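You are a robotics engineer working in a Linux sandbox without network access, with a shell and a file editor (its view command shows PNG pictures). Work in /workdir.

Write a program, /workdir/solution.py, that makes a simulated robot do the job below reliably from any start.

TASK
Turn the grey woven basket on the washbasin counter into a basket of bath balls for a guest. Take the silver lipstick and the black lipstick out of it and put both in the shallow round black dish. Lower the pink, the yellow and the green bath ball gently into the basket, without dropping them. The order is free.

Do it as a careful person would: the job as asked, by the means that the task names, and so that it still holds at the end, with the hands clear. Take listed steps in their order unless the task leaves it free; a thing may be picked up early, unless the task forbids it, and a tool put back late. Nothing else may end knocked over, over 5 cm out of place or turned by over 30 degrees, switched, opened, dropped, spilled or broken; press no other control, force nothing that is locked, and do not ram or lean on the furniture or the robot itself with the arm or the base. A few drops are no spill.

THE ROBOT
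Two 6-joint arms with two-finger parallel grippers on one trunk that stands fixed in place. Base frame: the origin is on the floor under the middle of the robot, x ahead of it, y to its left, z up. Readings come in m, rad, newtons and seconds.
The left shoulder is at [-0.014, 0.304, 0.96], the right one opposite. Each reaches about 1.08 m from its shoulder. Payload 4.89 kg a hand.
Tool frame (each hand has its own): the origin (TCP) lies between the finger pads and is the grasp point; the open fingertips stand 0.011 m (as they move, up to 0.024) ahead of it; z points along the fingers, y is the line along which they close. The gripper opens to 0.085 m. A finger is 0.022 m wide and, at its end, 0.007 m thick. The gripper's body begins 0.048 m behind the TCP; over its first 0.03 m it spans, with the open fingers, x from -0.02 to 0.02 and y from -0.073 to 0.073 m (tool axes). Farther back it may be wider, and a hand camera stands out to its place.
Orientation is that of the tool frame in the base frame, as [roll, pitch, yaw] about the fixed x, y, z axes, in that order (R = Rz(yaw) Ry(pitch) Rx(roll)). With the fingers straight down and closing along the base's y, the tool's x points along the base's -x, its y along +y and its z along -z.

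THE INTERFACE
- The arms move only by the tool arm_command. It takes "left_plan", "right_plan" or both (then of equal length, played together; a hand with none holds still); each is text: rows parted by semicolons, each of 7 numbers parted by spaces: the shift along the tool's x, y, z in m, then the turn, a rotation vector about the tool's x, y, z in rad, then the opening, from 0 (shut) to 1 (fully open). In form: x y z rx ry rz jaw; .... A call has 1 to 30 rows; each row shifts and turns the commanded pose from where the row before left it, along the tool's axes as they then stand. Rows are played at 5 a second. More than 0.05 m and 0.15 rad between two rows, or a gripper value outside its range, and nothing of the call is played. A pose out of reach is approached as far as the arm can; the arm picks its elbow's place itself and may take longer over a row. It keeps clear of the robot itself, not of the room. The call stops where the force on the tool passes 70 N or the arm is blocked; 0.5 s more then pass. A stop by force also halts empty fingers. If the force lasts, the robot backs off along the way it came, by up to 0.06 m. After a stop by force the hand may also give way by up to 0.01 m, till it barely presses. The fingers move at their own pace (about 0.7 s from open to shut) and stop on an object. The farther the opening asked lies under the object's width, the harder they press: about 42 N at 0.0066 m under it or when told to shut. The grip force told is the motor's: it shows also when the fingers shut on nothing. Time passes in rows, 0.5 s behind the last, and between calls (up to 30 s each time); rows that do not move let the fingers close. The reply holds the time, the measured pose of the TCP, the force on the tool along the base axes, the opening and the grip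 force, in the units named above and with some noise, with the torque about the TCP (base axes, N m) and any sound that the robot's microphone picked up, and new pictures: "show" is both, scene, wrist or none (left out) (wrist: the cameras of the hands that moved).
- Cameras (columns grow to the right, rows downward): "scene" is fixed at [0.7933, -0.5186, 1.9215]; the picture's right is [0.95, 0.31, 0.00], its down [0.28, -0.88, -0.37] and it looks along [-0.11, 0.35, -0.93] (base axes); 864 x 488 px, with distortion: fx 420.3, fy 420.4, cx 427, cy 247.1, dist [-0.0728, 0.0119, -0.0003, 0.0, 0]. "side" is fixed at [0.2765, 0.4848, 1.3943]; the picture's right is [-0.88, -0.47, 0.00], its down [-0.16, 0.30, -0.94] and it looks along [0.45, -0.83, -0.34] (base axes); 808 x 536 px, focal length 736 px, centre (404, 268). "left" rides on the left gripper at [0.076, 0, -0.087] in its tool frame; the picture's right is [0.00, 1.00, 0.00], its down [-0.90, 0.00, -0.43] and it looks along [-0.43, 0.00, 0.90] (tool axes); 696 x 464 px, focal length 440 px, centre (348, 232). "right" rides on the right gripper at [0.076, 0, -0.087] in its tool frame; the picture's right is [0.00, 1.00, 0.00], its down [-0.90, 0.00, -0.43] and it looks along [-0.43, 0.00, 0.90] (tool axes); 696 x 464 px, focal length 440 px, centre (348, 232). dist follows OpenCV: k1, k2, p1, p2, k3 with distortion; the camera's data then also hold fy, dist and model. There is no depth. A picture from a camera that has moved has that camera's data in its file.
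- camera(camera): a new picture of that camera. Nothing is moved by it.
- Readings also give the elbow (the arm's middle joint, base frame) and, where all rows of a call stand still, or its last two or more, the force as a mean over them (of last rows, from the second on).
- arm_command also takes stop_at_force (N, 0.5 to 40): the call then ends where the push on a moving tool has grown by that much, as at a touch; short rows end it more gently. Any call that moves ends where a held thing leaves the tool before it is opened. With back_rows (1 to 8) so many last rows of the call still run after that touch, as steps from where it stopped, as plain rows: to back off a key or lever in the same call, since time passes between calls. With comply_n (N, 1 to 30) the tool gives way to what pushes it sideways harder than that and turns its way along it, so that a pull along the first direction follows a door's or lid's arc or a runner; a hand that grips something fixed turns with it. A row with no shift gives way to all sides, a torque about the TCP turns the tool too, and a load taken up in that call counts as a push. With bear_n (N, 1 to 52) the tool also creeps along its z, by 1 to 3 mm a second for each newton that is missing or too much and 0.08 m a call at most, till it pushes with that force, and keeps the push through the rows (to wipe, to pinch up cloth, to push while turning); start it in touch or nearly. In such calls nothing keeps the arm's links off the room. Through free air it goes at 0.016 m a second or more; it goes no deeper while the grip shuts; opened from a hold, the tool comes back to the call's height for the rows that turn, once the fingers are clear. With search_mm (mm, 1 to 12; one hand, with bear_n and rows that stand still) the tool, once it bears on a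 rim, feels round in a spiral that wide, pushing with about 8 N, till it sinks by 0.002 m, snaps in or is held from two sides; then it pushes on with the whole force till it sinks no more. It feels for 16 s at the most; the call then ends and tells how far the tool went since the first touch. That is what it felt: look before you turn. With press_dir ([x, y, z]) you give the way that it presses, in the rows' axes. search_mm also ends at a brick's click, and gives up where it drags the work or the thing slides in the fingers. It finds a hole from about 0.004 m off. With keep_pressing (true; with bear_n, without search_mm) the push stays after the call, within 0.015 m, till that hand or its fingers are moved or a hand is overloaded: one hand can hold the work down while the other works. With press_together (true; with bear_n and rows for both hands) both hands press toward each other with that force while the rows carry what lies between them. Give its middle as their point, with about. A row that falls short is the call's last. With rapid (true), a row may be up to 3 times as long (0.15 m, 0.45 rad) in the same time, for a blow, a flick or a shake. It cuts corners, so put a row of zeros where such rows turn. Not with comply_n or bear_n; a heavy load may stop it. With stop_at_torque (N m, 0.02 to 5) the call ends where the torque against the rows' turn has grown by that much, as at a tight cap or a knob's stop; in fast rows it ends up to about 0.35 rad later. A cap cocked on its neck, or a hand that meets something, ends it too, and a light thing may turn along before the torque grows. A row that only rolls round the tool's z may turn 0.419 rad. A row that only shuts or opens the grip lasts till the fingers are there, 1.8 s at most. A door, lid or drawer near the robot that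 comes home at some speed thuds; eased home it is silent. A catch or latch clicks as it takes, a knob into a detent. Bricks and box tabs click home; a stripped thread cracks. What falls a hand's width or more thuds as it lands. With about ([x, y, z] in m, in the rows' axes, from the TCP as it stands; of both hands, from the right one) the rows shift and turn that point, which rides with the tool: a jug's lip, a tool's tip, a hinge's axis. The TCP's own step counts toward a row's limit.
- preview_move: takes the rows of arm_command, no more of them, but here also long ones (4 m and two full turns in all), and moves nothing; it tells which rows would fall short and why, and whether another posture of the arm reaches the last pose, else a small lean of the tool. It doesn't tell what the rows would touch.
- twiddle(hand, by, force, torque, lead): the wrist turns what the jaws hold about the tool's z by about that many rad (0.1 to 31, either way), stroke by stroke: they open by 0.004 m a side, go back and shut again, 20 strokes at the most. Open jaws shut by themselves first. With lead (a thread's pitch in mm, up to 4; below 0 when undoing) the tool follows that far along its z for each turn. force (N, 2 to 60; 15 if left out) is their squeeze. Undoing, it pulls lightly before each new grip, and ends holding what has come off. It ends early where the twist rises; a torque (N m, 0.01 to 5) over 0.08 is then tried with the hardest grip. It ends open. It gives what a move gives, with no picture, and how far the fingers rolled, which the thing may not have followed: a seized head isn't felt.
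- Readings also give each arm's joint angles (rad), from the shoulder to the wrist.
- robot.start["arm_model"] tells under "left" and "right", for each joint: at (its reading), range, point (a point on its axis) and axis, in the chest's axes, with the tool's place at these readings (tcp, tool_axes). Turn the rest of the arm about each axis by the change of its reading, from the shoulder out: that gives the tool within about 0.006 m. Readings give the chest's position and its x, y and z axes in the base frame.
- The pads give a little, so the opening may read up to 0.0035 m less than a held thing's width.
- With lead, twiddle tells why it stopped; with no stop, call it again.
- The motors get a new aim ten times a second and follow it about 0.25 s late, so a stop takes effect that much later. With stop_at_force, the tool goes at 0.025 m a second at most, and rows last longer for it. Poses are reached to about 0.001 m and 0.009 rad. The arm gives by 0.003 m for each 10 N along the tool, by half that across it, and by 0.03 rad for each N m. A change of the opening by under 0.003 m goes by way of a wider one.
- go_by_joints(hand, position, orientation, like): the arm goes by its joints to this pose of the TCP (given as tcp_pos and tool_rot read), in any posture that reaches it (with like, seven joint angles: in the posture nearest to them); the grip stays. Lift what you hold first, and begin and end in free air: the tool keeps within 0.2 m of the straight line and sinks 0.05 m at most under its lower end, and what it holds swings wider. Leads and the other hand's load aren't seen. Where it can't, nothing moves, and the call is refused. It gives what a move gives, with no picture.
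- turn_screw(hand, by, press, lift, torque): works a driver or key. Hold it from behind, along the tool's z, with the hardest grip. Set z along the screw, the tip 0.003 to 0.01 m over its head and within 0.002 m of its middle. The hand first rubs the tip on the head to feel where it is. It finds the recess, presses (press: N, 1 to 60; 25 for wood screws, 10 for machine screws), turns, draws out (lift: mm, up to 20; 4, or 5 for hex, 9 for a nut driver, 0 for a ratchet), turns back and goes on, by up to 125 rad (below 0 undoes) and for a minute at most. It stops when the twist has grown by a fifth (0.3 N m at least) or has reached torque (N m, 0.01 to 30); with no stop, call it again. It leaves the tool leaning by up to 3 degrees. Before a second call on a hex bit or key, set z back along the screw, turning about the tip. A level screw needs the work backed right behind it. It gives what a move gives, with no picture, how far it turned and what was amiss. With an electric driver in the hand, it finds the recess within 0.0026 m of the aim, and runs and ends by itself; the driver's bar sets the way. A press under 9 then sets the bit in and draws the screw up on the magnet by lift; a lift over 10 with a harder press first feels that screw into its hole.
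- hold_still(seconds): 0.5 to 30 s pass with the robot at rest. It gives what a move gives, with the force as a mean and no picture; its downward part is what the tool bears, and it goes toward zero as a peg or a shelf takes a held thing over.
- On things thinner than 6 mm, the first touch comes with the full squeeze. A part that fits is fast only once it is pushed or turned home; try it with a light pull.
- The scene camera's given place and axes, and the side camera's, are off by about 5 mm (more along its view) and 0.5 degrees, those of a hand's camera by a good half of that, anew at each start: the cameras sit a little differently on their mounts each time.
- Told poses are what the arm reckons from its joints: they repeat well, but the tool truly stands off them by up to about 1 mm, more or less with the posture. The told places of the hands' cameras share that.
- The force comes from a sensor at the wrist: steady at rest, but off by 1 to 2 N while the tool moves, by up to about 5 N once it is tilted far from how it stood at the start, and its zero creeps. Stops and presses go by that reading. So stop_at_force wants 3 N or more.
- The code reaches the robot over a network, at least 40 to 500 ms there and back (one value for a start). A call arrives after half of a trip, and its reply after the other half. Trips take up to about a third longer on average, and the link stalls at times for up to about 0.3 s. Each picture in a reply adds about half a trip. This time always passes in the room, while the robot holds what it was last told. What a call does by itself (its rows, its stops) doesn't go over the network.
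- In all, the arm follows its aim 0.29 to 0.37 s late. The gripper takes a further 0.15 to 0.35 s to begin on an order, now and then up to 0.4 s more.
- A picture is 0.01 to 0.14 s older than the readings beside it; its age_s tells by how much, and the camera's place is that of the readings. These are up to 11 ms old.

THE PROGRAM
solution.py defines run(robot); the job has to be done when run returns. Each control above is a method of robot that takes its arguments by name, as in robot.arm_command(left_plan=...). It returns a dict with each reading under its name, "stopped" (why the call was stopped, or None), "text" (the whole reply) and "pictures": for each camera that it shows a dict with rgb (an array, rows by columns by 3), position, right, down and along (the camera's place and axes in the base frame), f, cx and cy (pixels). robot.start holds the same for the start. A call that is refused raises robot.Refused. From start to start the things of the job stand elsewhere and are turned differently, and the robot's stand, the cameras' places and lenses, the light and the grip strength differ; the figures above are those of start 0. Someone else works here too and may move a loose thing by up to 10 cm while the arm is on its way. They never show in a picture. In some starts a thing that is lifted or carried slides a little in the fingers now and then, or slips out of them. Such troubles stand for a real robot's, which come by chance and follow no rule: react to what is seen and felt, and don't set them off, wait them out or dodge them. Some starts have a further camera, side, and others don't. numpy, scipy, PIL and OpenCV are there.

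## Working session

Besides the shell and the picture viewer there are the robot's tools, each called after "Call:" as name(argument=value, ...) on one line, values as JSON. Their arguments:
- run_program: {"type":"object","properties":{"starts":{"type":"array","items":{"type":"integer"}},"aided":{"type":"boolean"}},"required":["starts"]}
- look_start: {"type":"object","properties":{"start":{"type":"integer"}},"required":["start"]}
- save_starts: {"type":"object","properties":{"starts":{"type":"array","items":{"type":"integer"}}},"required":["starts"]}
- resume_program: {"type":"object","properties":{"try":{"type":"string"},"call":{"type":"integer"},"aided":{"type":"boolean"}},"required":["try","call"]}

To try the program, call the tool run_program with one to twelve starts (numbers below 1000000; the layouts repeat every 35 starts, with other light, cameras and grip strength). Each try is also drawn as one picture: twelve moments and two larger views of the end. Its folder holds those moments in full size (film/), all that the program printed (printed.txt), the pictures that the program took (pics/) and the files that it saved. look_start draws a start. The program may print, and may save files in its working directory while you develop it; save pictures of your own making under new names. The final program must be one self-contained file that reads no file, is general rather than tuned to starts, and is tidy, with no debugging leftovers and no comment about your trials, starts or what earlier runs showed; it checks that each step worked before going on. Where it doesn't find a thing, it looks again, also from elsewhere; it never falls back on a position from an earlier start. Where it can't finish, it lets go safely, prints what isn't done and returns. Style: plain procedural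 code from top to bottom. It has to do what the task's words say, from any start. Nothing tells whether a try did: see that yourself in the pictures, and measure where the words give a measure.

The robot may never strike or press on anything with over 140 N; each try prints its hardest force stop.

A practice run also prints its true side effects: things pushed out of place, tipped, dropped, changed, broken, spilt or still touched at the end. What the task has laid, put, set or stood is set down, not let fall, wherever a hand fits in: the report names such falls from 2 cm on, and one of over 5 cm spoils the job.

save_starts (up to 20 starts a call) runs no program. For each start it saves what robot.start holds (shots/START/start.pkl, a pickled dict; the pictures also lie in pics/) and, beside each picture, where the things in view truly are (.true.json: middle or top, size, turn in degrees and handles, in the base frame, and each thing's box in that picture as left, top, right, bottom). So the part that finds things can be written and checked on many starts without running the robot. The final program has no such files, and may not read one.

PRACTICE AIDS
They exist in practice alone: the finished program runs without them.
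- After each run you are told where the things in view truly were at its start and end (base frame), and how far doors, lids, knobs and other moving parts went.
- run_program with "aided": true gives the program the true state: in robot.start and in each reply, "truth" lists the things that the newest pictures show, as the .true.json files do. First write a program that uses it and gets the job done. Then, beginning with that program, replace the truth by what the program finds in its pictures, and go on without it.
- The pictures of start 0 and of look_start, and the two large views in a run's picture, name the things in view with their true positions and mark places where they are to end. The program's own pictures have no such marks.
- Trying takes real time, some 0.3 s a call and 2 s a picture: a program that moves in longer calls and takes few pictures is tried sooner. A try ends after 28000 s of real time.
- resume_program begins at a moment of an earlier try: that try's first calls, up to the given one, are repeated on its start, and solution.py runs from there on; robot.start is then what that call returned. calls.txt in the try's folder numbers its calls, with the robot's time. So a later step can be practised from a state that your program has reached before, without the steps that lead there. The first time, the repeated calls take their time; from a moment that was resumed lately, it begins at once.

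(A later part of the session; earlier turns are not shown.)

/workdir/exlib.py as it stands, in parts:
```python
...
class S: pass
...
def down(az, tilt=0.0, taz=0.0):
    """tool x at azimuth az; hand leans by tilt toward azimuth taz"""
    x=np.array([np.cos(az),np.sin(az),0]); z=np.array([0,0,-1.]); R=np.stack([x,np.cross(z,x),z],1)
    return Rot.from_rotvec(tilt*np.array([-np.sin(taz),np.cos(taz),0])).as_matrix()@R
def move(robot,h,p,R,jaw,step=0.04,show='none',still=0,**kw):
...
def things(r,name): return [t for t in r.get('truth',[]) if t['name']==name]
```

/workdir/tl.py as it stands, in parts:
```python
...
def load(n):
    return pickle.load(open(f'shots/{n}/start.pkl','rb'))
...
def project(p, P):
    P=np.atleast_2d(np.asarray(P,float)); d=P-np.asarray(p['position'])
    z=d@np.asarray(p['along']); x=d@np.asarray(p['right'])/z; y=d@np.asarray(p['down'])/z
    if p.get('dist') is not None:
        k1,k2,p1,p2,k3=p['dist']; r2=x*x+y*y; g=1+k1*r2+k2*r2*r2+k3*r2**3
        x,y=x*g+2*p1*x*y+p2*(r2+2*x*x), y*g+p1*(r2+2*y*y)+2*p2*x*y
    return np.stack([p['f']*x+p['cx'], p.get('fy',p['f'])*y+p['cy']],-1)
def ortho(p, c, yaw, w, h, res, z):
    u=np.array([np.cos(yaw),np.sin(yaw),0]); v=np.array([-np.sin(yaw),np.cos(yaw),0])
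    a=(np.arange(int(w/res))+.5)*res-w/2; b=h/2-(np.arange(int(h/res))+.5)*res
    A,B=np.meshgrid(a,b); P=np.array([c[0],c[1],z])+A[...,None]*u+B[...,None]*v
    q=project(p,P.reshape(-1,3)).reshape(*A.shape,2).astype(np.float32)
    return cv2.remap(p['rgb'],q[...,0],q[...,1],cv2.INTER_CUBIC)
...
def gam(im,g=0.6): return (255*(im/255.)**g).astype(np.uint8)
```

Call:
run_program(starts=[0], aided=true)

```text
start 0: the program ran to its end; ended at 31 s after 14 calls; force stops 0; side effects: none; picture: runs/003_start0/film.png
truly, at the start (base frame, m): lipstick middle [0.829, -0.336, 0.887], turned -125.0 degrees; ring dish middle [0.92, -0.437, 0.912], turned -135.0 degrees; lipstick middle [0.776, -0.327, 0.887], turned -125.0 degrees; bath fizzer middle [0.815, -0.167, 0.874], turned -134.0 degrees; woven basket middle [0.82, -0.311, 0.894], turned -135.0 degrees; bath fizzer middle [0.65, -0.204, 0.874], turned -65.0 degrees; bath fizzer middle [0.707, -0.276, 0.874], turned -38.0 degrees
truly, at the end (base frame, m): lipstick middle [0.829, -0.336, 0.887], turned -125.0 degrees; ring dish middle [0.92, -0.437, 0.912], turned -135.0 degrees; lipstick middle [0.776, -0.327, 0.887], turned -125.0 degrees; bath fizzer middle [0.815, -0.167, 0.874], turned -134.0 degrees; woven basket middle [0.82, -0.311, 0.894], turned -135.0 degrees; bath fizzer middle [0.65, -0.204, 0.874], turned -65.0 degrees; bath fizzer middle [0.707, -0.276, 0.874], turned -38.0 degrees; room spray bottle middle [0.839, -0.086, 1.179], turned 155.0 degrees; spray trigger middle [0.851, -0.061, 1.238], turned to -0.0 degrees (shut 0.0, open 22.0); scent refill box middle [0.879, -0.132, 1.169], turned -129.0 degrees; lipstick cap middle [0.776, -0.327, 0.904],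 turned -125.0 degrees; lipstick cap middle [0.829, -0.336, 0.904], turned -125.0 degrees; candle glass middle [0.923, 0.007, 1.117], turned -135.0 degrees
truly, parts that move: soap dispenser pump slides from 0 (shut) to 14 (open) mm: -0 at the start, -0 to -0 on the way, -0 at the end; spray trigger turns from 0 (shut) to 22 (open) degrees: -0 at the start, -0 to -0 on the way, -0 at the end
at [ 0.7774 -0.3535  1.1497] err mm [-0.2 -0.1 -0.3] rot [-0.0016  0.004  -0.0012] F [0.2, 0.2, 0.3] open 0.085 0.1 t 3.1
clock: 3.1
left_tcp_pos: [0.3844, 0.0543, 1.2727]
left_tool_rot: [-3.142, 0.0, -3.14]
left_contact_force: [-0.5, -0.1, -0.3]
left_wrist_torque: [0.04, -0.09, 0.0]
left_opening: 0.085
left_grasp_force: 0.0
left_joint angles: [0.567, 0.0, 0.0, 1.234, 1.234, 1.571, 0.569]
left_elbow: [0.0558, 0.414, 1.385]
right_tcp_pos: [0.7774, -0.3535, 1.1497]
right_tool_rot: [-3.14, 0.004, 2.355]
right_contact_force: [0.2, 0.2, 0.3]
right_wrist_torque: [-0.03, 0.03, -0.01]
right_opening: 0.085
right_grasp_force: 0.1
right_joint angles: [-0.094, 0.55, 0.0, 0.843, 1.393, 1.574, 0.693]
right_elbow: [0.2819, -0.4339, 1.3219]
right joints allow a turn about the tool's z of: [2.269, -3.665]
chest position: [-0.0, -0.0, 0.9599]
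chest axes: [[1.0, 0.0001, 0.0001], [-0.0001, 1.0, 0.0], [-0.0001, 0.0, 1.0]]
at [ 0.8056 -0.3254  1.0502] err mm [-0.3 -0.3  0.2] rot [ 0.0016 -0.005  -0.0012] F [0.4, 0.2, -0.1] open 0.085 0.1 t 5.0
at [ 0.8592 -0.3783  1.0794] err mm [-0.4  0.6 -0.6] rot [-0.0016  0.002  -0.0022] F [0.7, 0.2, 0.4] open 0.085 0.1 t 6.9
at [ 0.8343 -0.3253  1.0012] err mm [ 0.2 -0.2  1.2] rot [ 0.0006 -0.004   0.0078] F [0.3, -0.3, 0.6] open 0.0511 0.1 t 8.7
at [ 0.8197 -0.3106  0.9995] err mm [-0.3  0.4 -0.5] rot [-0.0036 -0.002  -0.0048] F [0.7, 0.0, 0.1] open 0.0304 0.0 t 12.2
at [ 0.8478 -0.2831  1.0799] err mm [-0.5 -0.4 -0.1] rot [0.0036 0.003  0.0032] F [0.3, 0.0, 0.0] open 0.0 31.7 t 14.0
at [ 0.9046 -0.4227  1.0802] err mm [-1.3  0.2  0.2] rot [ 0.0036  0.004  -0.0032] F [0.4, 0.1, 0.0] open 0.085 0.0 t 17.7
at [ 0.7361 -0.2269  1.021 ] err mm [ 1.  -0.8  1. ] rot [-0.0016 -0.002  -0.0032] F [0.7, -0.6, 0.6] open 0.085 0.0 t 20.3
at [ 0.5235 -0.1837  1.1699] err mm [ 0.5  0.  -0.1] rot [-0.0036 -0.003   0.0036] F [0.6, 0.0, 0.0] open 0.0511 0.1 t 23.9
at [ 0.5235 -0.1835  1.17  ] err mm [0.5 0.2 0. ] rot [ 0.0016  0.003  -0.0042] F [0.3, 0.0, -0.1] open 0.0511 0.1 t 28.1
at [ 0.5232 -0.1836  1.1703] err mm [0.2 0.1 0.3] rot [-0.0056  0.002   0.0058] F [0.3, -0.6, 0.2] open 0.0 30.4 t 30.1
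```

```bash
cd /workdir; ls runs/003_start0 runs/003_start0/pics | grep -v json | tr '\n' ' '; ls
python3 -c "
from tl import *
import os
f='runs/003_start0/ex1.pkl' if os.path.exists('runs/003_start0/ex1.pkl') else 'ex1.pkl'
L=pickle.load(open(f,'rb'))
ims=[gam(r['pictures']['right']['rgb'][:,:,::-1],0.6) for r in L[:8]]
ims=ims[1:7]
cv2.imwrite('v/a.png',np.vstack([np.hstack(ims[i*2:i*2+2]) for i in range(3)]))
print(L[8].keys())
ims=[gam(r['pictures']['side']['rgb'][:,:,::-1],0.6) for r in L[8:]]
cv2.imwrite('v/b.png',np.hstack([i[:,200:] for i in ims]))
"
```

```text
runs/003_start0: calls.txt ex1.pkl film film.png pics printed.txt solution.py  runs/003_start0/pics: 000_left.png 000_right.png 000_scene.png 000_side.png 001_right.png 002_right.png 002_scene.png 003_right.png 004_right.png 005_right.png 007_right.png 008_right.png 010_right.png 013_side.png 015_side.png 018_side.png NOTES.md
ex1.py
exlib.py
pics
runs
shots
solution.py
start0
tl.py
v
dict_keys(['stopped', 'text', 'taken', 'truth', 'pictures'])
```

View /workdir/v/a.png

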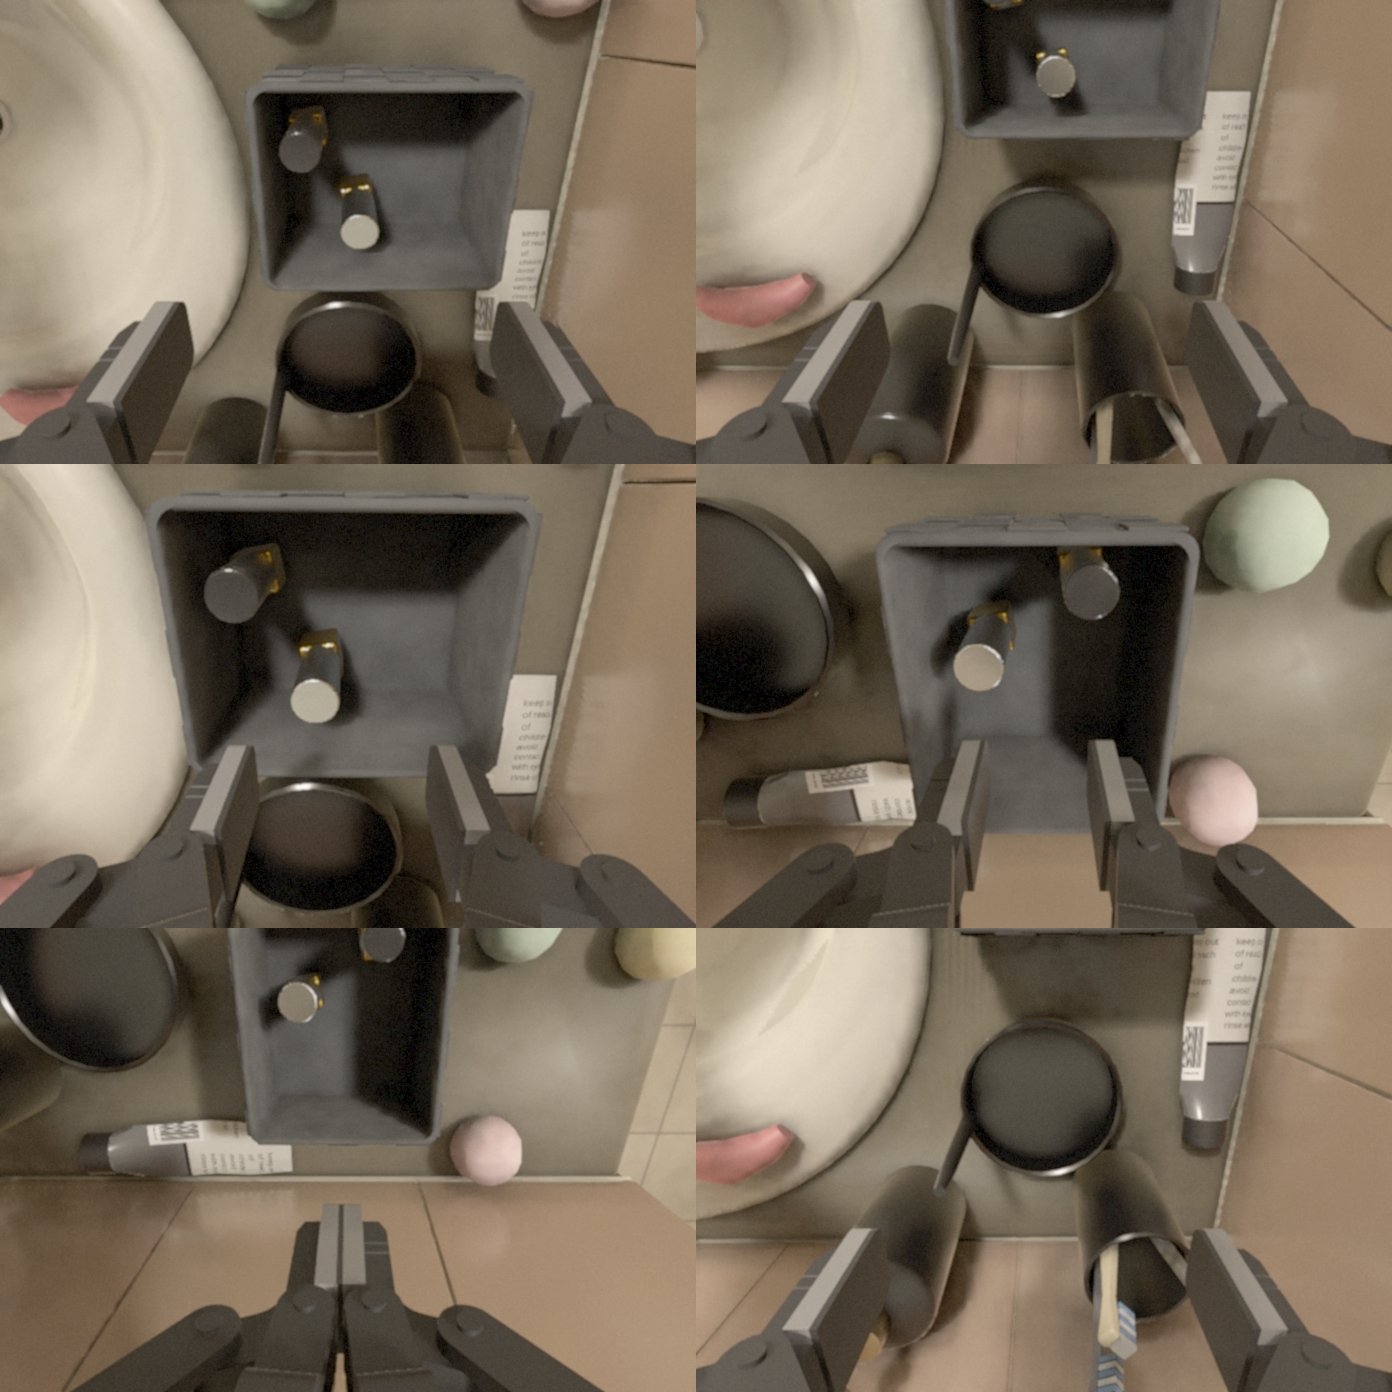

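View /workdir/v/b.png

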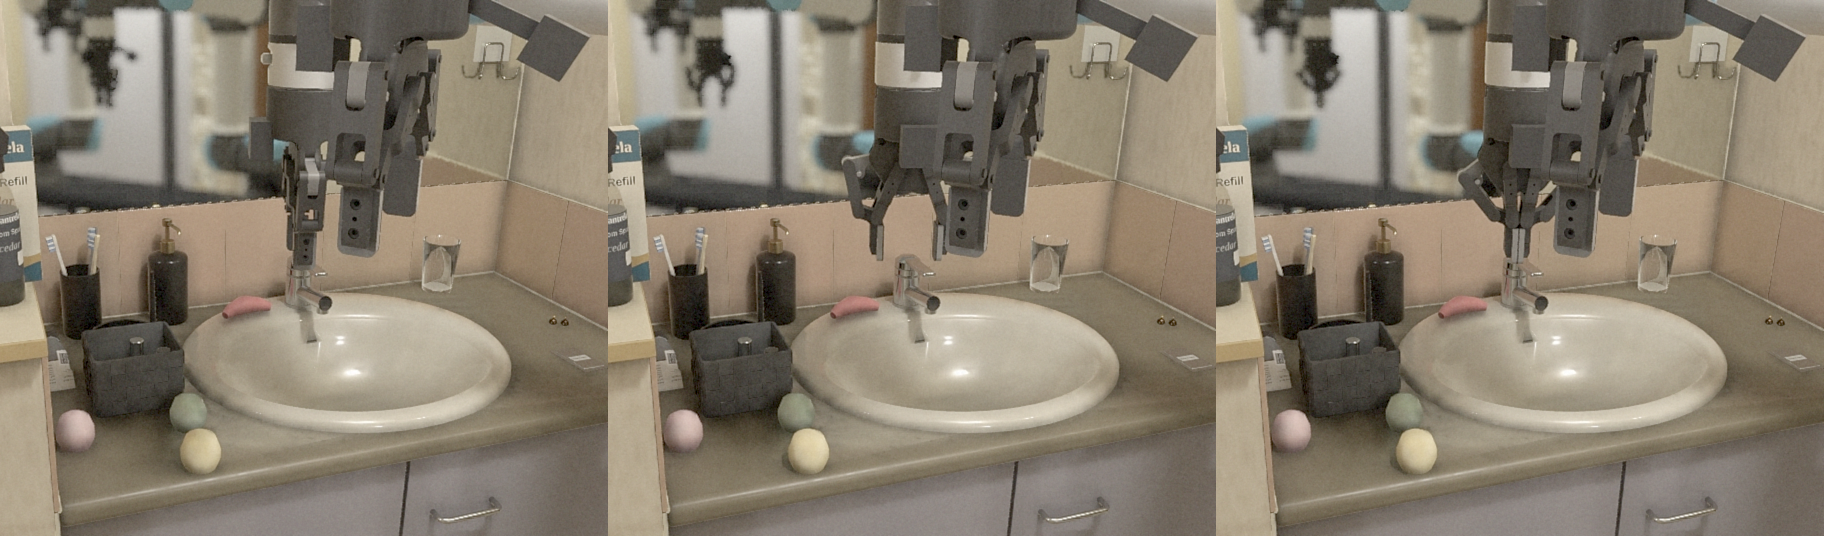

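```bash
cd /workdir; cat >> tl.py <<'E'
def grid(im,w,h,res,step=0.01,c0=(0,0)):
    im=im.copy()
    for k in range(int(np.ceil((c0[0]-w/2)/step)),int((c0[0]+w/2)/step)+1):
        x=int(round((k*step-c0[0]+w/2)/res-.5)); 
        if 0<=x<im.shape[1]:
            im[::4,x]=(0,255,255) if k%5==0 else (255,160,0)
            if k%2==0: cv2.putText(im,str(int(round(k*step*1000))),(x+2,12),0,0.4,(0,0,255),1)
    for k in range(int(np.ceil((c0[1]-h/2)/step)),int((c0[1]+h/2)/step)+1):
        y=int(round((h/2-(k*step-c0[1]))/res-.5))
        if 0<=y<im.shape[0]:
            im[y,::4]=(0,255,255) if k%5==0 else (255,160,0)
            if k%2==0: cv2.putText(im,str(int(round(k*step*1000))),(2,y-2),0,0.4,(0,0,255),1)
    return im
E
python3 -c "
from tl import *
L=pickle.load(open('runs/003_start0/ex1.pkl','rb'))
ims=[]
for i,z in ((1,.938),(3,.938),(4,.938),(3,.854)):
    p=L[i]['pictures']['right']
    ims.append(grid(gam(ortho(p,[.82,-.311],np.radians(-135),.16,.14,.00025,z)[:,:,::-1],.5),.16,.14,.00025))
cv2.imwrite('v/a.png',np.vstack([np.hstack(ims[:2]),np.hstack(ims[2:])]))
"
cat > ex2.py <<'E'
def run(robot):
    S.last=robot.start; log=[]
    cam=robot.start['pictures']['side']; C=cam['position']; A=cam['along']
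    az=np.arctan2(A[1],A[0])
    P=C+A*0.46; P[2]-=0.07; P[:2]+=np.array(cam['right'][:2])*0.05
    for daz,j in ((np.pi/2,1),(np.pi/2,0.6),(np.pi/2,0.35),(np.pi/2,0.0),(np.pi,0.6),(np.pi*1.5,0.6),(np.pi*2,0.6)):
        if daz<4: pass
        R=down(az-daz)
        r=move(robot,'left',P,R,j,still=3); c=robot.camera(camera='side'); log.append((r,c))
    pickle.dump(log,open('ex2.pkl','wb'))
E
sed -i 's/for daz,j in (.*):/for daz,j in ((np.pi\/2,0.6),(np.pi,1),(np.pi,0.6),(np.pi,0.35),(np.pi,0.0),(np.pi*1.5,0.6)):/' ex2.py
cat exlib.py ex2.py > solution.py
```

```text
(no output)
```

Call:
run_program(starts=[0])

```text
start 0: the program ran to its end; ended at 17 s after 12 calls; force stops 0; side effects: none; picture: runs/004_start0/film.png
truly, at the start (base frame, m): lipstick middle [0.829, -0.336, 0.887], turned -125.0 degrees; ring dish middle [0.92, -0.437, 0.912], turned -135.0 degrees; lipstick middle [0.776, -0.327, 0.887], turned -125.0 degrees; bath fizzer middle [0.815, -0.167, 0.874], turned -134.0 degrees; woven basket middle [0.82, -0.311, 0.894], turned -135.0 degrees; bath fizzer middle [0.65, -0.204, 0.874], turned -65.0 degrees; bath fizzer middle [0.707, -0.276, 0.874], turned -38.0 degrees
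truly, at the end (base frame, m): lipstick middle [0.829, -0.336, 0.887], turned -125.0 degrees; ring dish middle [0.92, -0.437, 0.912], turned -135.0 degrees; lipstick middle [0.776, -0.327, 0.887], turned -125.0 degrees; bath fizzer middle [0.815, -0.167, 0.874], turned -134.0 degrees; woven basket middle [0.82, -0.311, 0.894], turned -135.0 degrees; bath fizzer middle [0.65, -0.204, 0.874], turned -65.0 degrees; bath fizzer middle [0.707, -0.276, 0.874], turned -38.0 degrees; room spray bottle middle [0.839, -0.086, 1.179], turned 155.0 degrees; spray trigger middle [0.851, -0.061, 1.238], turned to -0.0 degrees (shut 0.0, open 22.0)
truly, parts that move: spray trigger turns from 0 (shut) to 22 (open) degrees: -0 at the start, -0 to -0 on the way, -0 at the end
at [0.4373 0.08   1.1693] err mm [-0.1  0.3  0.1] rot [ 0.0036  0.002  -0.0025] F [-0.2, 0.2, -0.1] open 0.0511 0.0 t 2.2
at [0.4376 0.0793 1.1695] err mm [ 0.2 -0.4  0.3] rot [-0.0046  0.002   0.0041] F [-0.3, 0.1, -0.1] open 0.085 0.1 t 6.4
at [0.4374 0.0802 1.1693] err mm [-0.   0.5  0.1] rot [ 0.0046  0.004  -0.0038] F [0.1, -0.1, -0.8] open 0.0511 0.0 t 8.4
at [0.4377 0.0794 1.1694] err mm [ 0.3 -0.3  0.2] rot [-0.0036  0.002   0.0041] F [0.1, 0.0, -0.3] open 0.0304 0.1 t 10.5
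at [0.4378 0.0793 1.1694] err mm [ 0.4 -0.4  0.2] rot [-0.0016 -0.007  -0.0048] F [0.0, -0.3, -0.6] open 0.0 31.0 t 12.5
at [0.4373 0.0796 1.1689] err mm [-0.1 -0.1 -0.3] rot [ 0.0016 -0.003   0.0009] F [0.0, 0.1, -0.6] open 0.0515 0.0 t 16.7
```

View /workdir/v/a.png

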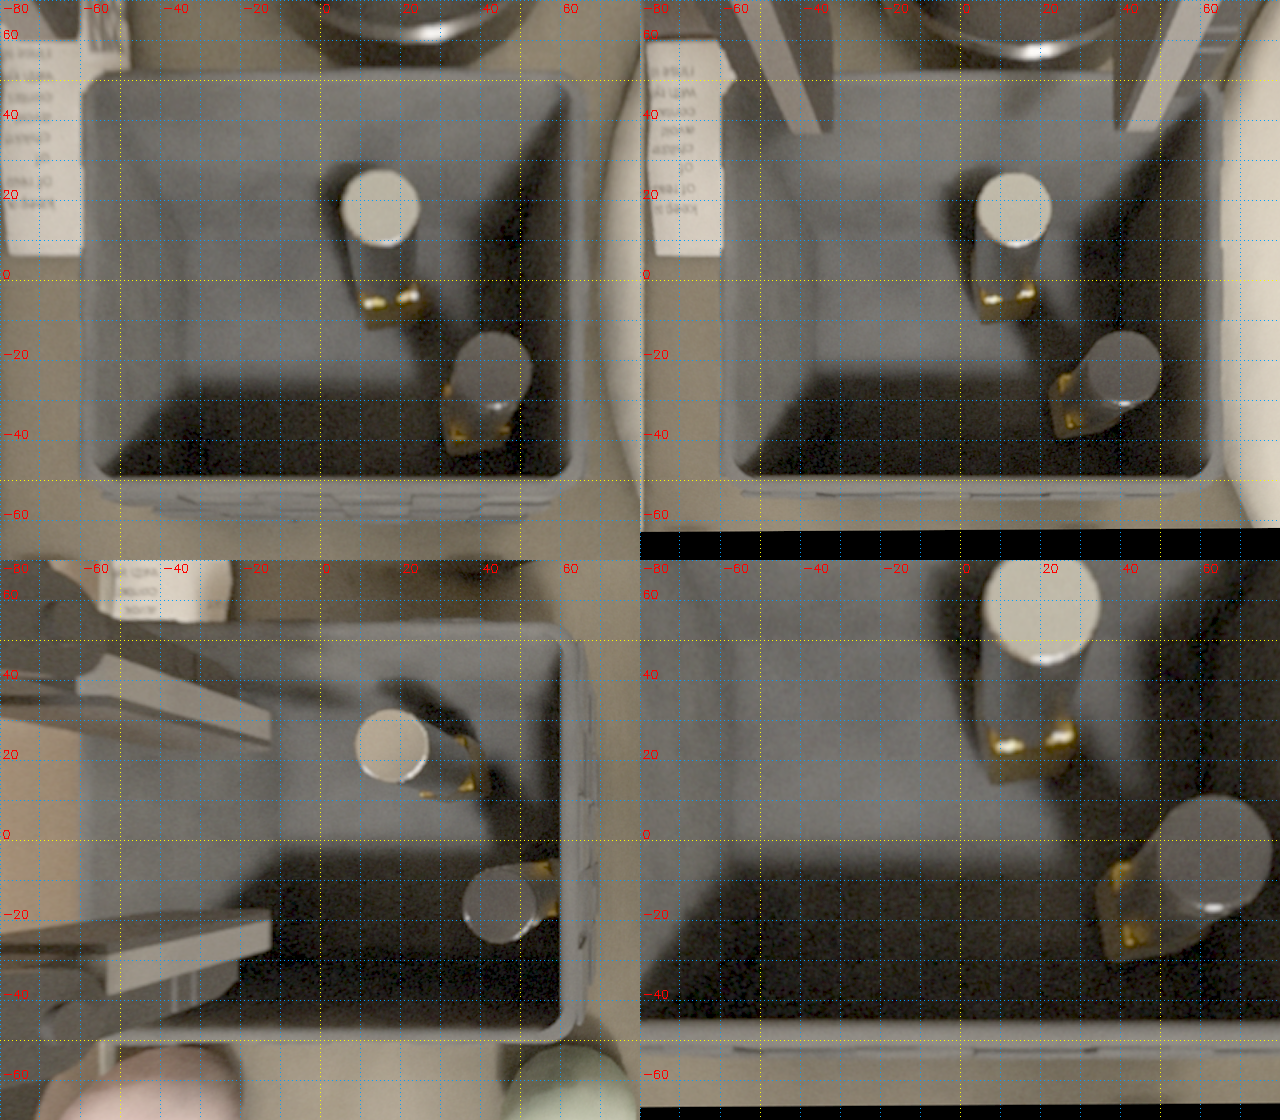

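```bash
cd /workdir; cat > hv.py <<'E'
from tl import *
from scipy.spatial.transform import Rotation as Rot
L=pickle.load(open('runs/004_start0/ex2.pkl','rb'))
def view(i,axis,w=.2,h=.22,zc=-.08,res=.00035,c=0):
    r,cm=L[i]; p=cm['pictures']['side']; t=np.array(r['left_tcp_pos']); R=Rot.from_euler('xyz',r['left_tool_rot']).as_matrix()
    a=(np.arange(int(w/res))+.5)*res-w/2+c; b=h/2-(np.arange(int(h/res))+.5)*res-zc
    A,B=np.meshgrid(a,b); P=t+A[...,None]*R[:,axis]-B[...,None]*R[:,2]
    q=project(p,P.reshape(-1,3)).reshape(*A.shape,2).astype(np.float32)
    return grid(gam(cv2.remap(p['rgb'],q[...,0],q[...,1],cv2.INTER_CUBIC)[:,:,::-1],.6),w,h,res,c0=(c,-zc))
ims=[view(0,0,c=.025),view(1,1),view(2,1),view(3,1),view(4,1),view(5,0,c=.025)]
cv2.imwrite('v/a.png',np.vstack([np.hstack(ims[:3]),np.hstack(ims[3:])]))
E
python3 hv.py
```

```text
(no output)
```

View /workdir/v/a.png

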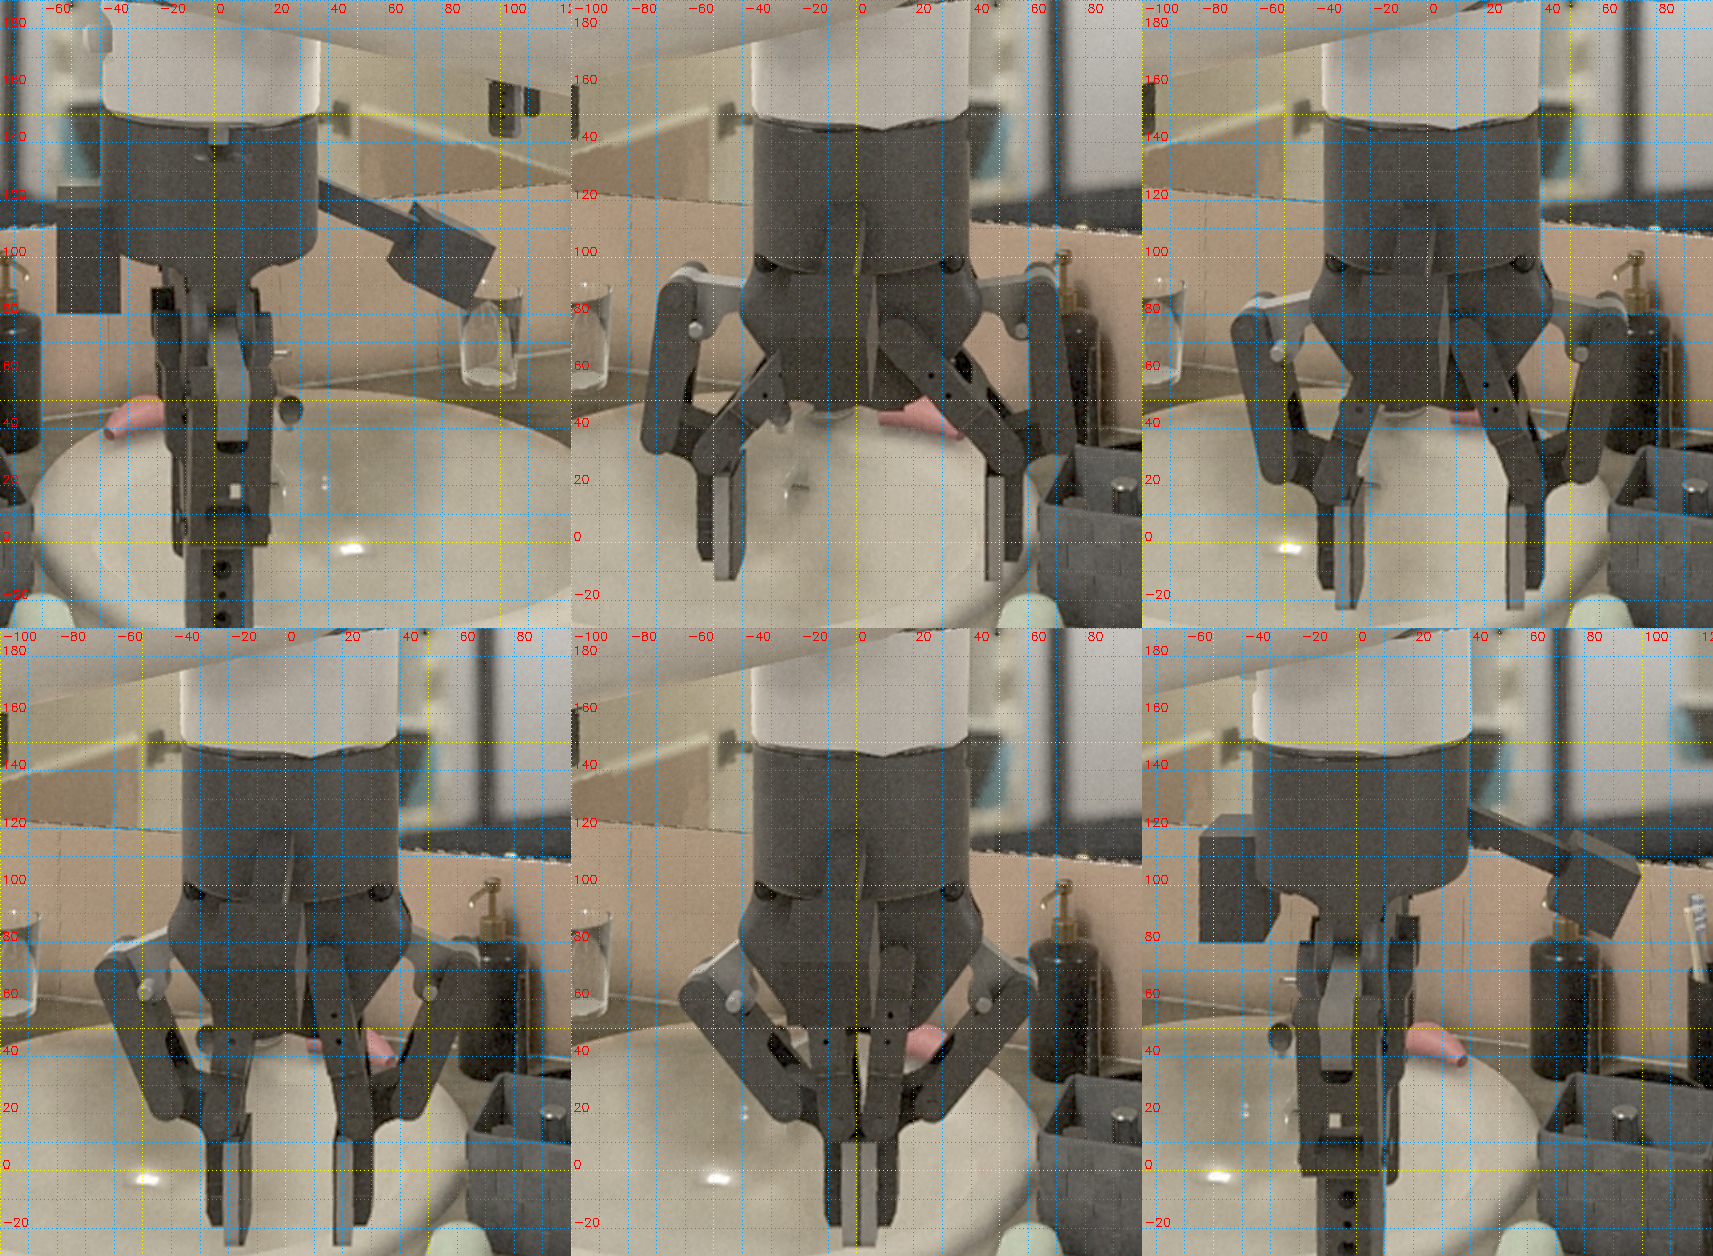

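```bash
cd /workdir
cat > feas.py <<'E'
import numpy as np
from scipy.spatial.transform import Rotation as Rot
def hand(w):
    ye=w/2+.0075; he=.0775-np.sqrt(.0575**2-(ye-.0132)**2); tip=he-.0445
    th=np.arcsin(.037/.0575)-np.arcsin((ye-.0132)/.0575)
    d=(.0306+.0315*np.cos(th)+.00376*np.sin(th),.0835-.0315*np.sin(th)+.00376*np.cos(th))
    k=(ye+.018,he+.0065)
    line=[(w/2,tip,.011),(w/2+.007,tip,.011),(w/2+.013,tip+.007,.011),(k[0]+.005,k[1]-.004,.014),(k[0]+.0062,k[1],.014),(d[0]+.0065,d[1],.014)]
    P=[]
    for a,b in zip(line,line[1:]):
        n=int(np.linalg.norm(np.subtract(a,b))/.003)+1
        for t in np.arange(n)/n:
            y,h,x=np.array(a)*(1-t)+np.array(b)*t
            P+=[(sx*x,sy*y,-h) for sx in(-1,1) for sy in(-1,1)]
    for t in np.linspace(0,1,12):
        P+=[(sx*.0195,sy*(ye+.005+(.0132-ye)*t),-(he-.004+(.0775-he)*t)) for sx in(-1,1) for sy in(-1,1)]
    return np.array(P),tip
def sdf(P):
    q=np.abs(P[...,:2])-[.061,.051]
    d2=np.abs(np.linalg.norm(np.maximum(q,0),axis=-1)+np.minimum(q.max(-1),0))-.0015
    dz=P[...,2]-.084
    return np.minimum(np.hypot(np.maximum(d2,0),np.maximum(dz,0))+np.minimum(np.maximum(d2,dz),0),P[...,2])
if __name__=='__main__':
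  for delta in (0.003,0.006):
    H,tip=hand(.054); H=H-[0,0,-(hand(.049)[1]+delta)]
    Rs=[];par=[]
    for yaw in np.radians(np.arange(0,180,7.5)):
        for a in np.radians(np.arange(-30,31,5)):
            for b in np.radians(np.arange(-30,31,10)):
                Rs.append((Rot.from_euler('z',yaw)*Rot.from_euler('x',np.pi+a)*Rot.from_euler('y',b)).as_matrix()); par.append((yaw,a,b))
    Rs=np.array(Rs); W=np.einsum('nij,pj->npi',Rs,H).astype(np.float32)
    print('delta',delta)
    for y in (0,.008,.016,.023):
        row=[]
        for x in (0,.008,.016,.024,.032):
            for dz in np.arange(0,.03,.003):
                c=sdf(W+np.float32([x,y,.0235+dz])).min(1); i=c.argmax()
                if c[i]>.0015: break
            row.append('%2d (%.1f: %3d %3d %3d)'%(dz*1000,c[i]*1000,*np.degrees(par[i]).round()))
        print(y,' | '.join(row))
E
time python3 feas.py
```

```text
delta 0.003
0  3 (1.6:  53   0   0) | 18 (1.7:  53  -5  10) |  6 (1.6:  53 -10  10) | 21 (1.7:  45 -15  20) | 27 (-0.4:  90  15   0)
0.008 12 (1.7:  60   5  10) |  6 (1.5:  53   0  10) | 18 (2.0:  53  -5  20) | 27 (1.9:  45 -10  30) | 27 (-0.4:   0 -30   0)
0.016 12 (1.7:  60   5  10) | 18 (1.7: 120 -15  10) | 21 (2.2:  90 -15   0) | 27 (1.4: 128 -25   0) | 27 (-0.4:  90  15   0)
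0.023 15 (2.0:  90   0   0) | 21 (2.0: 112 -15  20) | 21 (2.2:  90 -15   0) | 27 (0.7: 120 -30  10) | 27 (-0.4:  90  15   0)
delta 0.006
0  6 (1.6:  53   0   0) | 21 (2.0:  60 -10   0) | 15 (1.8:  53 -10  10) | 24 (2.0:  45 -15  20) | 27 (-0.5:  90  10   0)
0.008 15 (1.8:  60   5  10) | 15 (1.5: 128 -10   0) | 21 (2.7:  53  -5  20) | 27 (1.1:  45 -10  30) | 27 (-0.5: 158  30 -30)
0.016 18 (2.0:  90   0   0) | 21 (2.1: 120 -15  10) | 24 (1.9:  90 -15   0) | 27 (0.4: 128 -25   0) | 27 (-0.3: 150  30 -30)
0.023 18 (2.0:  90   0   0) | 24 (1.9: 112 -15  20) | 24 (1.9:  90 -15   0) | 27 (0.0:  90 -25   0) | 27 (-0.4:   0 -30   0)
real	0m10.332s
user	0m9.747s
sys	0m0.772s
```

```bash
cd /workdir; cat >> exlib.py <<'E'
def tipof(w): return .0445-(.0775-np.sqrt(.0575**2-(w/2+.0075-.0132)**2))
def look(robot,cam='scene'):
    r=robot.camera(camera=cam); return r
def bframe(b):
    a=np.radians(b['yaw']); return np.array([*b['centre'][:2],0]),np.array([np.cos(a),np.sin(a),0]),np.array([-np.sin(a),np.cos(a),0]),a
Z=np.array([0,0,1.])
E
cat > ex3.py <<'E'
def run(robot):
    S.last=robot.start
    c,ex,ey,a=bframe(things(S.last,'woven basket')[0])
    w=0.030; j=w/.085
    R=down(a)
    p=c-0.025*ex+(0.0495-0.008-w/2)*ey
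    move(robot,'right',p+1.1*Z+0.06*ex,R,j)
    move(robot,'right',p+1.0*Z,R,j)
    for depth in (-0.005,0.004,0.008,0.014,0.02,0.028,0.034,0.038,0.042,0.046,0.05):
        r=move(robot,'right',p+(0.938-depth+tipof(w))*Z,R,j,step=0.003,show='wrist')
        b=things(r,'woven basket')
        if b: print('depth',depth,'basket',(np.array(b[0]['centre'])-c)@ey,b[0]['centre'],b[0]['yaw'],b[0]['tilt'])
        if r['right_contact_force'][2]>8: break
    move(robot,'right',p+1.0*Z,R,j,step=0.01)
E
cat exlib.py ex3.py > solution.py
```

```text
(no output)
```

Call:
run_program(starts=[0], aided=true)

```text
start 0: the program ran to its end; ended at 14 s after 7 calls; force stops 0; side effects: none; picture: runs/005_start0/film.png
truly, at the start (base frame, m): lipstick middle [0.829, -0.336, 0.887], turned -125.0 degrees; ring dish middle [0.92, -0.437, 0.912], turned -135.0 degrees; lipstick middle [0.776, -0.327, 0.887], turned -125.0 degrees; bath fizzer middle [0.815, -0.167, 0.874], turned -134.0 degrees; woven basket middle [0.82, -0.311, 0.894], turned -135.0 degrees; bath fizzer middle [0.65, -0.204, 0.874], turned -65.0 degrees; bath fizzer middle [0.707, -0.276, 0.874], turned -38.0 degrees
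truly, at the end (base frame, m): lipstick middle [0.829, -0.336, 0.887], turned -125.0 degrees; ring dish middle [0.92, -0.437, 0.912], turned -135.0 degrees; lipstick middle [0.777, -0.326, 0.887], turned -125.0 degrees; bath fizzer middle [0.815, -0.167, 0.874], turned -134.0 degrees; woven basket middle [0.821, -0.311, 0.894], turned -135.0 degrees; bath fizzer middle [0.65, -0.204, 0.874], turned -65.0 degrees; bath fizzer middle [0.707, -0.276, 0.874], turned -38.0 degrees; lipstick cap middle [0.829, -0.336, 0.904], turned -125.0 degrees; lipstick cap middle [0.777, -0.326, 0.904], turned -125.0 degrees; squeezed toothpaste tube middle [0.972, -0.319, 0.86], turned -135.0 degrees; toothbrush middle [0.999, -0.451, 0.946], turned -174.0 degrees; toothbrush middle [1.033, -0.429, 0.944], turned 43.0 degrees; squeezed toothpaste tube cap middle [1.021, -0.367, 0.867], turned -135.0 degrees; toothbrush middle [1.013, -0.469, 0.946], turned -104.0 degrees; toothbrush cup middle [1.017, -0.451, 0.908], turned -135.0 degrees; scent refill box middle [0.879, -0.132, 1.169], turned -129.0 degrees
truly, parts that move: soap dispenser pump slides from 0 (shut) to 14 (open) mm: -0 at the start, -0 to -0 on the way, -0 at the end
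at [ 0.8141 -0.3544  1.0996] err mm [ 0.1  0.1 -0.4] rot [ 0.0036  0.002  -0.0028] F [-0.1, -0.5, 0.2] open 0.0296 0.1 t 3.0
at [ 0.8563 -0.3125  1.0005] err mm [-0.1 -0.4  0.5] rot [-0.0016 -0.004   0.0032] F [-0.1, -1.0, 0.1] open 0.0296 0.1 t 4.5
at [ 0.856  -0.3127  0.9667] err mm [-0.4 -0.6 -0. ] rot [-0.0016 -0.002   0.0032] F [0.2, -0.7, 0.5] open 0.0296 0.1 t 7.8
depth -0.005 basket 0.0 [0.82, -0.311, 0.894] -135.0 0
at [ 0.8562 -0.3125  0.9576] err mm [-0.2 -0.4 -0.1] rot [-0.0016 -0.002  -0.0058] F [1.0, -0.2, 0.2] open 0.0296 0.0 t 9.4
depth 0.004 basket 0.0 [0.82, -0.311, 0.894] -135.0 0
at [ 0.856  -0.3118  0.9555] err mm [-0.4  0.3  1.8] rot [0.0036 0.004  0.0032] F [0.2, 1.2, 4.5] open 0.0296 0.0 t 10.7
depth 0.008 basket 0.0 [0.82, -0.311, 0.894] -135.0 0
at [ 0.8573 -0.3128  0.955 ] err mm [ 0.9 -0.7  7.3] rot [-0.0136  0.005   0.0012] F [-2.5, -1.3, 16.0] open 0.03 0.6 t 12.3
depth 0.014 basket 0.0014142135623730963 [0.821, -0.312, 0.895] -135.0 2
at [ 0.8563 -0.3119  0.9904] err mm [-0.1  0.2 -9.6] rot [ 0.0126  0.0001 -0.0088] F [0.3, -0.3, -0.1] open 0.0296 0.1 t 14.2
```

```bash
cd /workdir; sed -i 's/0.0495-0.008-w/0.0495-0.0145-w/; s/for depth in (.*):/for depth in (0.004,0.01,0.016,0.022,0.028,0.032,0.036,0.039,0.042,0.046,0.05):/' ex3.py; cat exlib.py ex3.py > solution.py
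```

```text
(no output)
```

Call:
run_program(starts=[0], aided=true)

```text
start 0: the program ran to its end; ended at 26 s after 13 calls; force stops 0; side effects: none; picture: runs/006_start0/film.png
truly, at the start (base frame, m): lipstick middle [0.829, -0.336, 0.887], turned -125.0 degrees; ring dish middle [0.92, -0.437, 0.912], turned -135.0 degrees; lipstick middle [0.776, -0.327, 0.887], turned -125.0 degrees; bath fizzer middle [0.815, -0.167, 0.874], turned -134.0 degrees; woven basket middle [0.82, -0.311, 0.894], turned -135.0 degrees; bath fizzer middle [0.65, -0.204, 0.874], turned -65.0 degrees; bath fizzer middle [0.707, -0.276, 0.874], turned -38.0 degrees
truly, at the end (base frame, m): lipstick middle [0.829, -0.337, 0.887], turned -125.0 degrees; ring dish middle [0.92, -0.437, 0.912], turned -135.0 degrees; lipstick middle [0.777, -0.327, 0.887], turned -125.0 degrees; bath fizzer middle [0.815, -0.167, 0.874], turned -134.0 degrees; woven basket middle [0.82, -0.311, 0.894], turned -135.0 degrees; bath fizzer middle [0.65, -0.204, 0.874], turned -65.0 degrees; bath fizzer middle [0.707, -0.276, 0.874], turned -38.0 degrees; lipstick cap middle [0.829, -0.337, 0.904], turned -125.0 degrees; lipstick cap middle [0.777, -0.327, 0.904], turned -125.0 degrees; squeezed toothpaste tube middle [0.972, -0.319, 0.86], turned -135.0 degrees; toothbrush middle [0.999, -0.451, 0.946], turned -174.0 degrees; squeezed toothpaste tube cap middle [1.021, -0.367, 0.867], turned -135.0 degrees; toothbrush middle [1.033, -0.429, 0.944], turned 43.0 degrees; toothbrush middle [1.013, -0.469, 0.946], turned -104.0 degrees; toothbrush cup middle [1.017, -0.451, 0.908], turned -135.0 degrees; scent refill box middle [0.879, -0.132, 1.169], turned -129.0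 degrees
truly, parts that move: soap dispenser pump slides from 0 (shut) to 14 (open) mm: -0 at the start, -0 to -0 on the way, -0 at the end
at [ 0.8087 -0.3512  1.1002] err mm [-0.7 -1.3  0.2] rot [ 0.0036 -0.      0.0022] F [1.1, 0.2, 0.1] open 0.0296 0.1 t 3.8
at [ 0.8523 -0.3074  0.9998] err mm [ 0.5  0.1 -0.2] rot [-0.0056 -0.002   0.0022] F [0.7, -0.1, 0.0] open 0.0296 0.1 t 5.4
at [ 0.852  -0.3068  0.9582] err mm [0.2 0.7 0.5] rot [ 0.0016  0.004  -0.0068] F [0.6, -0.3, 0.0] open 0.0296 0.0 t 10.1
depth 0.004 basket 0.0 [0.82, -0.311, 0.894] -135.0 0
at [ 0.8526 -0.3077  0.9514] err mm [ 0.8 -0.2 -0.3] rot [0.0016 0.003  0.0012] F [0.7, 0.3, 0.2] open 0.0296 0.0 t 11.7
depth 0.01 basket 0.0 [0.82, -0.311, 0.894] -135.0 0
at [ 0.851  -0.3071  0.9455] err mm [-0.8  0.4 -0.2] rot [-0.0016 -0.009   0.0022] F [0.6, -0.2, 0.3] open 0.0296 0.1 t 13.0
depth 0.016 basket 0.0 [0.82, -0.311, 0.894] -135.0 0
at [ 0.8524 -0.3081  0.9402] err mm [ 0.6 -0.6  0.5] rot [0.0036 0.004  0.0022] F [0.6, 0.1, 0.5] open 0.0296 0.1 t 14.4
depth 0.022 basket 0.0 [0.82, -0.311, 0.894] -135.0 0
at [ 0.8514 -0.3072  0.934 ] err mm [-0.4  0.3  0.3] rot [-0.0046 -0.     -0.0068] F [1.0, 0.2, 0.5] open 0.0296 0.0 t 15.9
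depth 0.028 basket 0.0 [0.82, -0.311, 0.894] -135.0 0
at [ 0.8524 -0.3068  0.9298] err mm [0.6 0.7 0.1] rot [0.0016 0.004  0.0012] F [0.4, 0.1, 0.3] open 0.0296 0.0 t 17.3
depth 0.032 basket 0.0 [0.82, -0.311, 0.894] -135.0 0
at [ 0.8515 -0.3081  0.9258] err mm [-0.3 -0.6  0.1] rot [-0.0016 -0.009   0.0012] F [0.5, 0.2, 0.5] open 0.0296 0.1 t 18.7
depth 0.036 basket 0.0 [0.82, -0.311, 0.894] -135.0 0
at [ 0.8521 -0.307   0.923 ] err mm [0.3 0.5 0.3] rot [0.0016 0.003  0.0012] F [0.4, 0.2, 0.8] open 0.0296 0.0 t 20.1
depth 0.039 basket 0.0 [0.82, -0.311, 0.894] -135.0 0
at [ 0.8516 -0.3071  0.9226] err mm [-0.2  0.4  2.9] rot [-0.0036  0.005   0.0012] F [0.9, 0.9, 4.9] open 0.0296 0.4 t 21.4
depth 0.042 basket 0.0 [0.82, -0.311, 0.894] -135.0 0
at [ 0.852  -0.3077  0.9218] err mm [ 0.2 -0.2  6.1] rot [-0.0176  0.      0.0002] F [-0.6, 1.4, 16.6] open 0.03 0.7 t 23.0
depth 0.046 basket 0.0007071067811865482 [0.821, -0.311, 0.894] -135.0 0
at [ 0.8527 -0.3086  0.9903] err mm [ 0.9 -1.1 -9.7] rot [ 0.0196 -0.005   0.0021] F [0.9, 0.3, -0.4] open 0.0296 0.2 t 25.6
```

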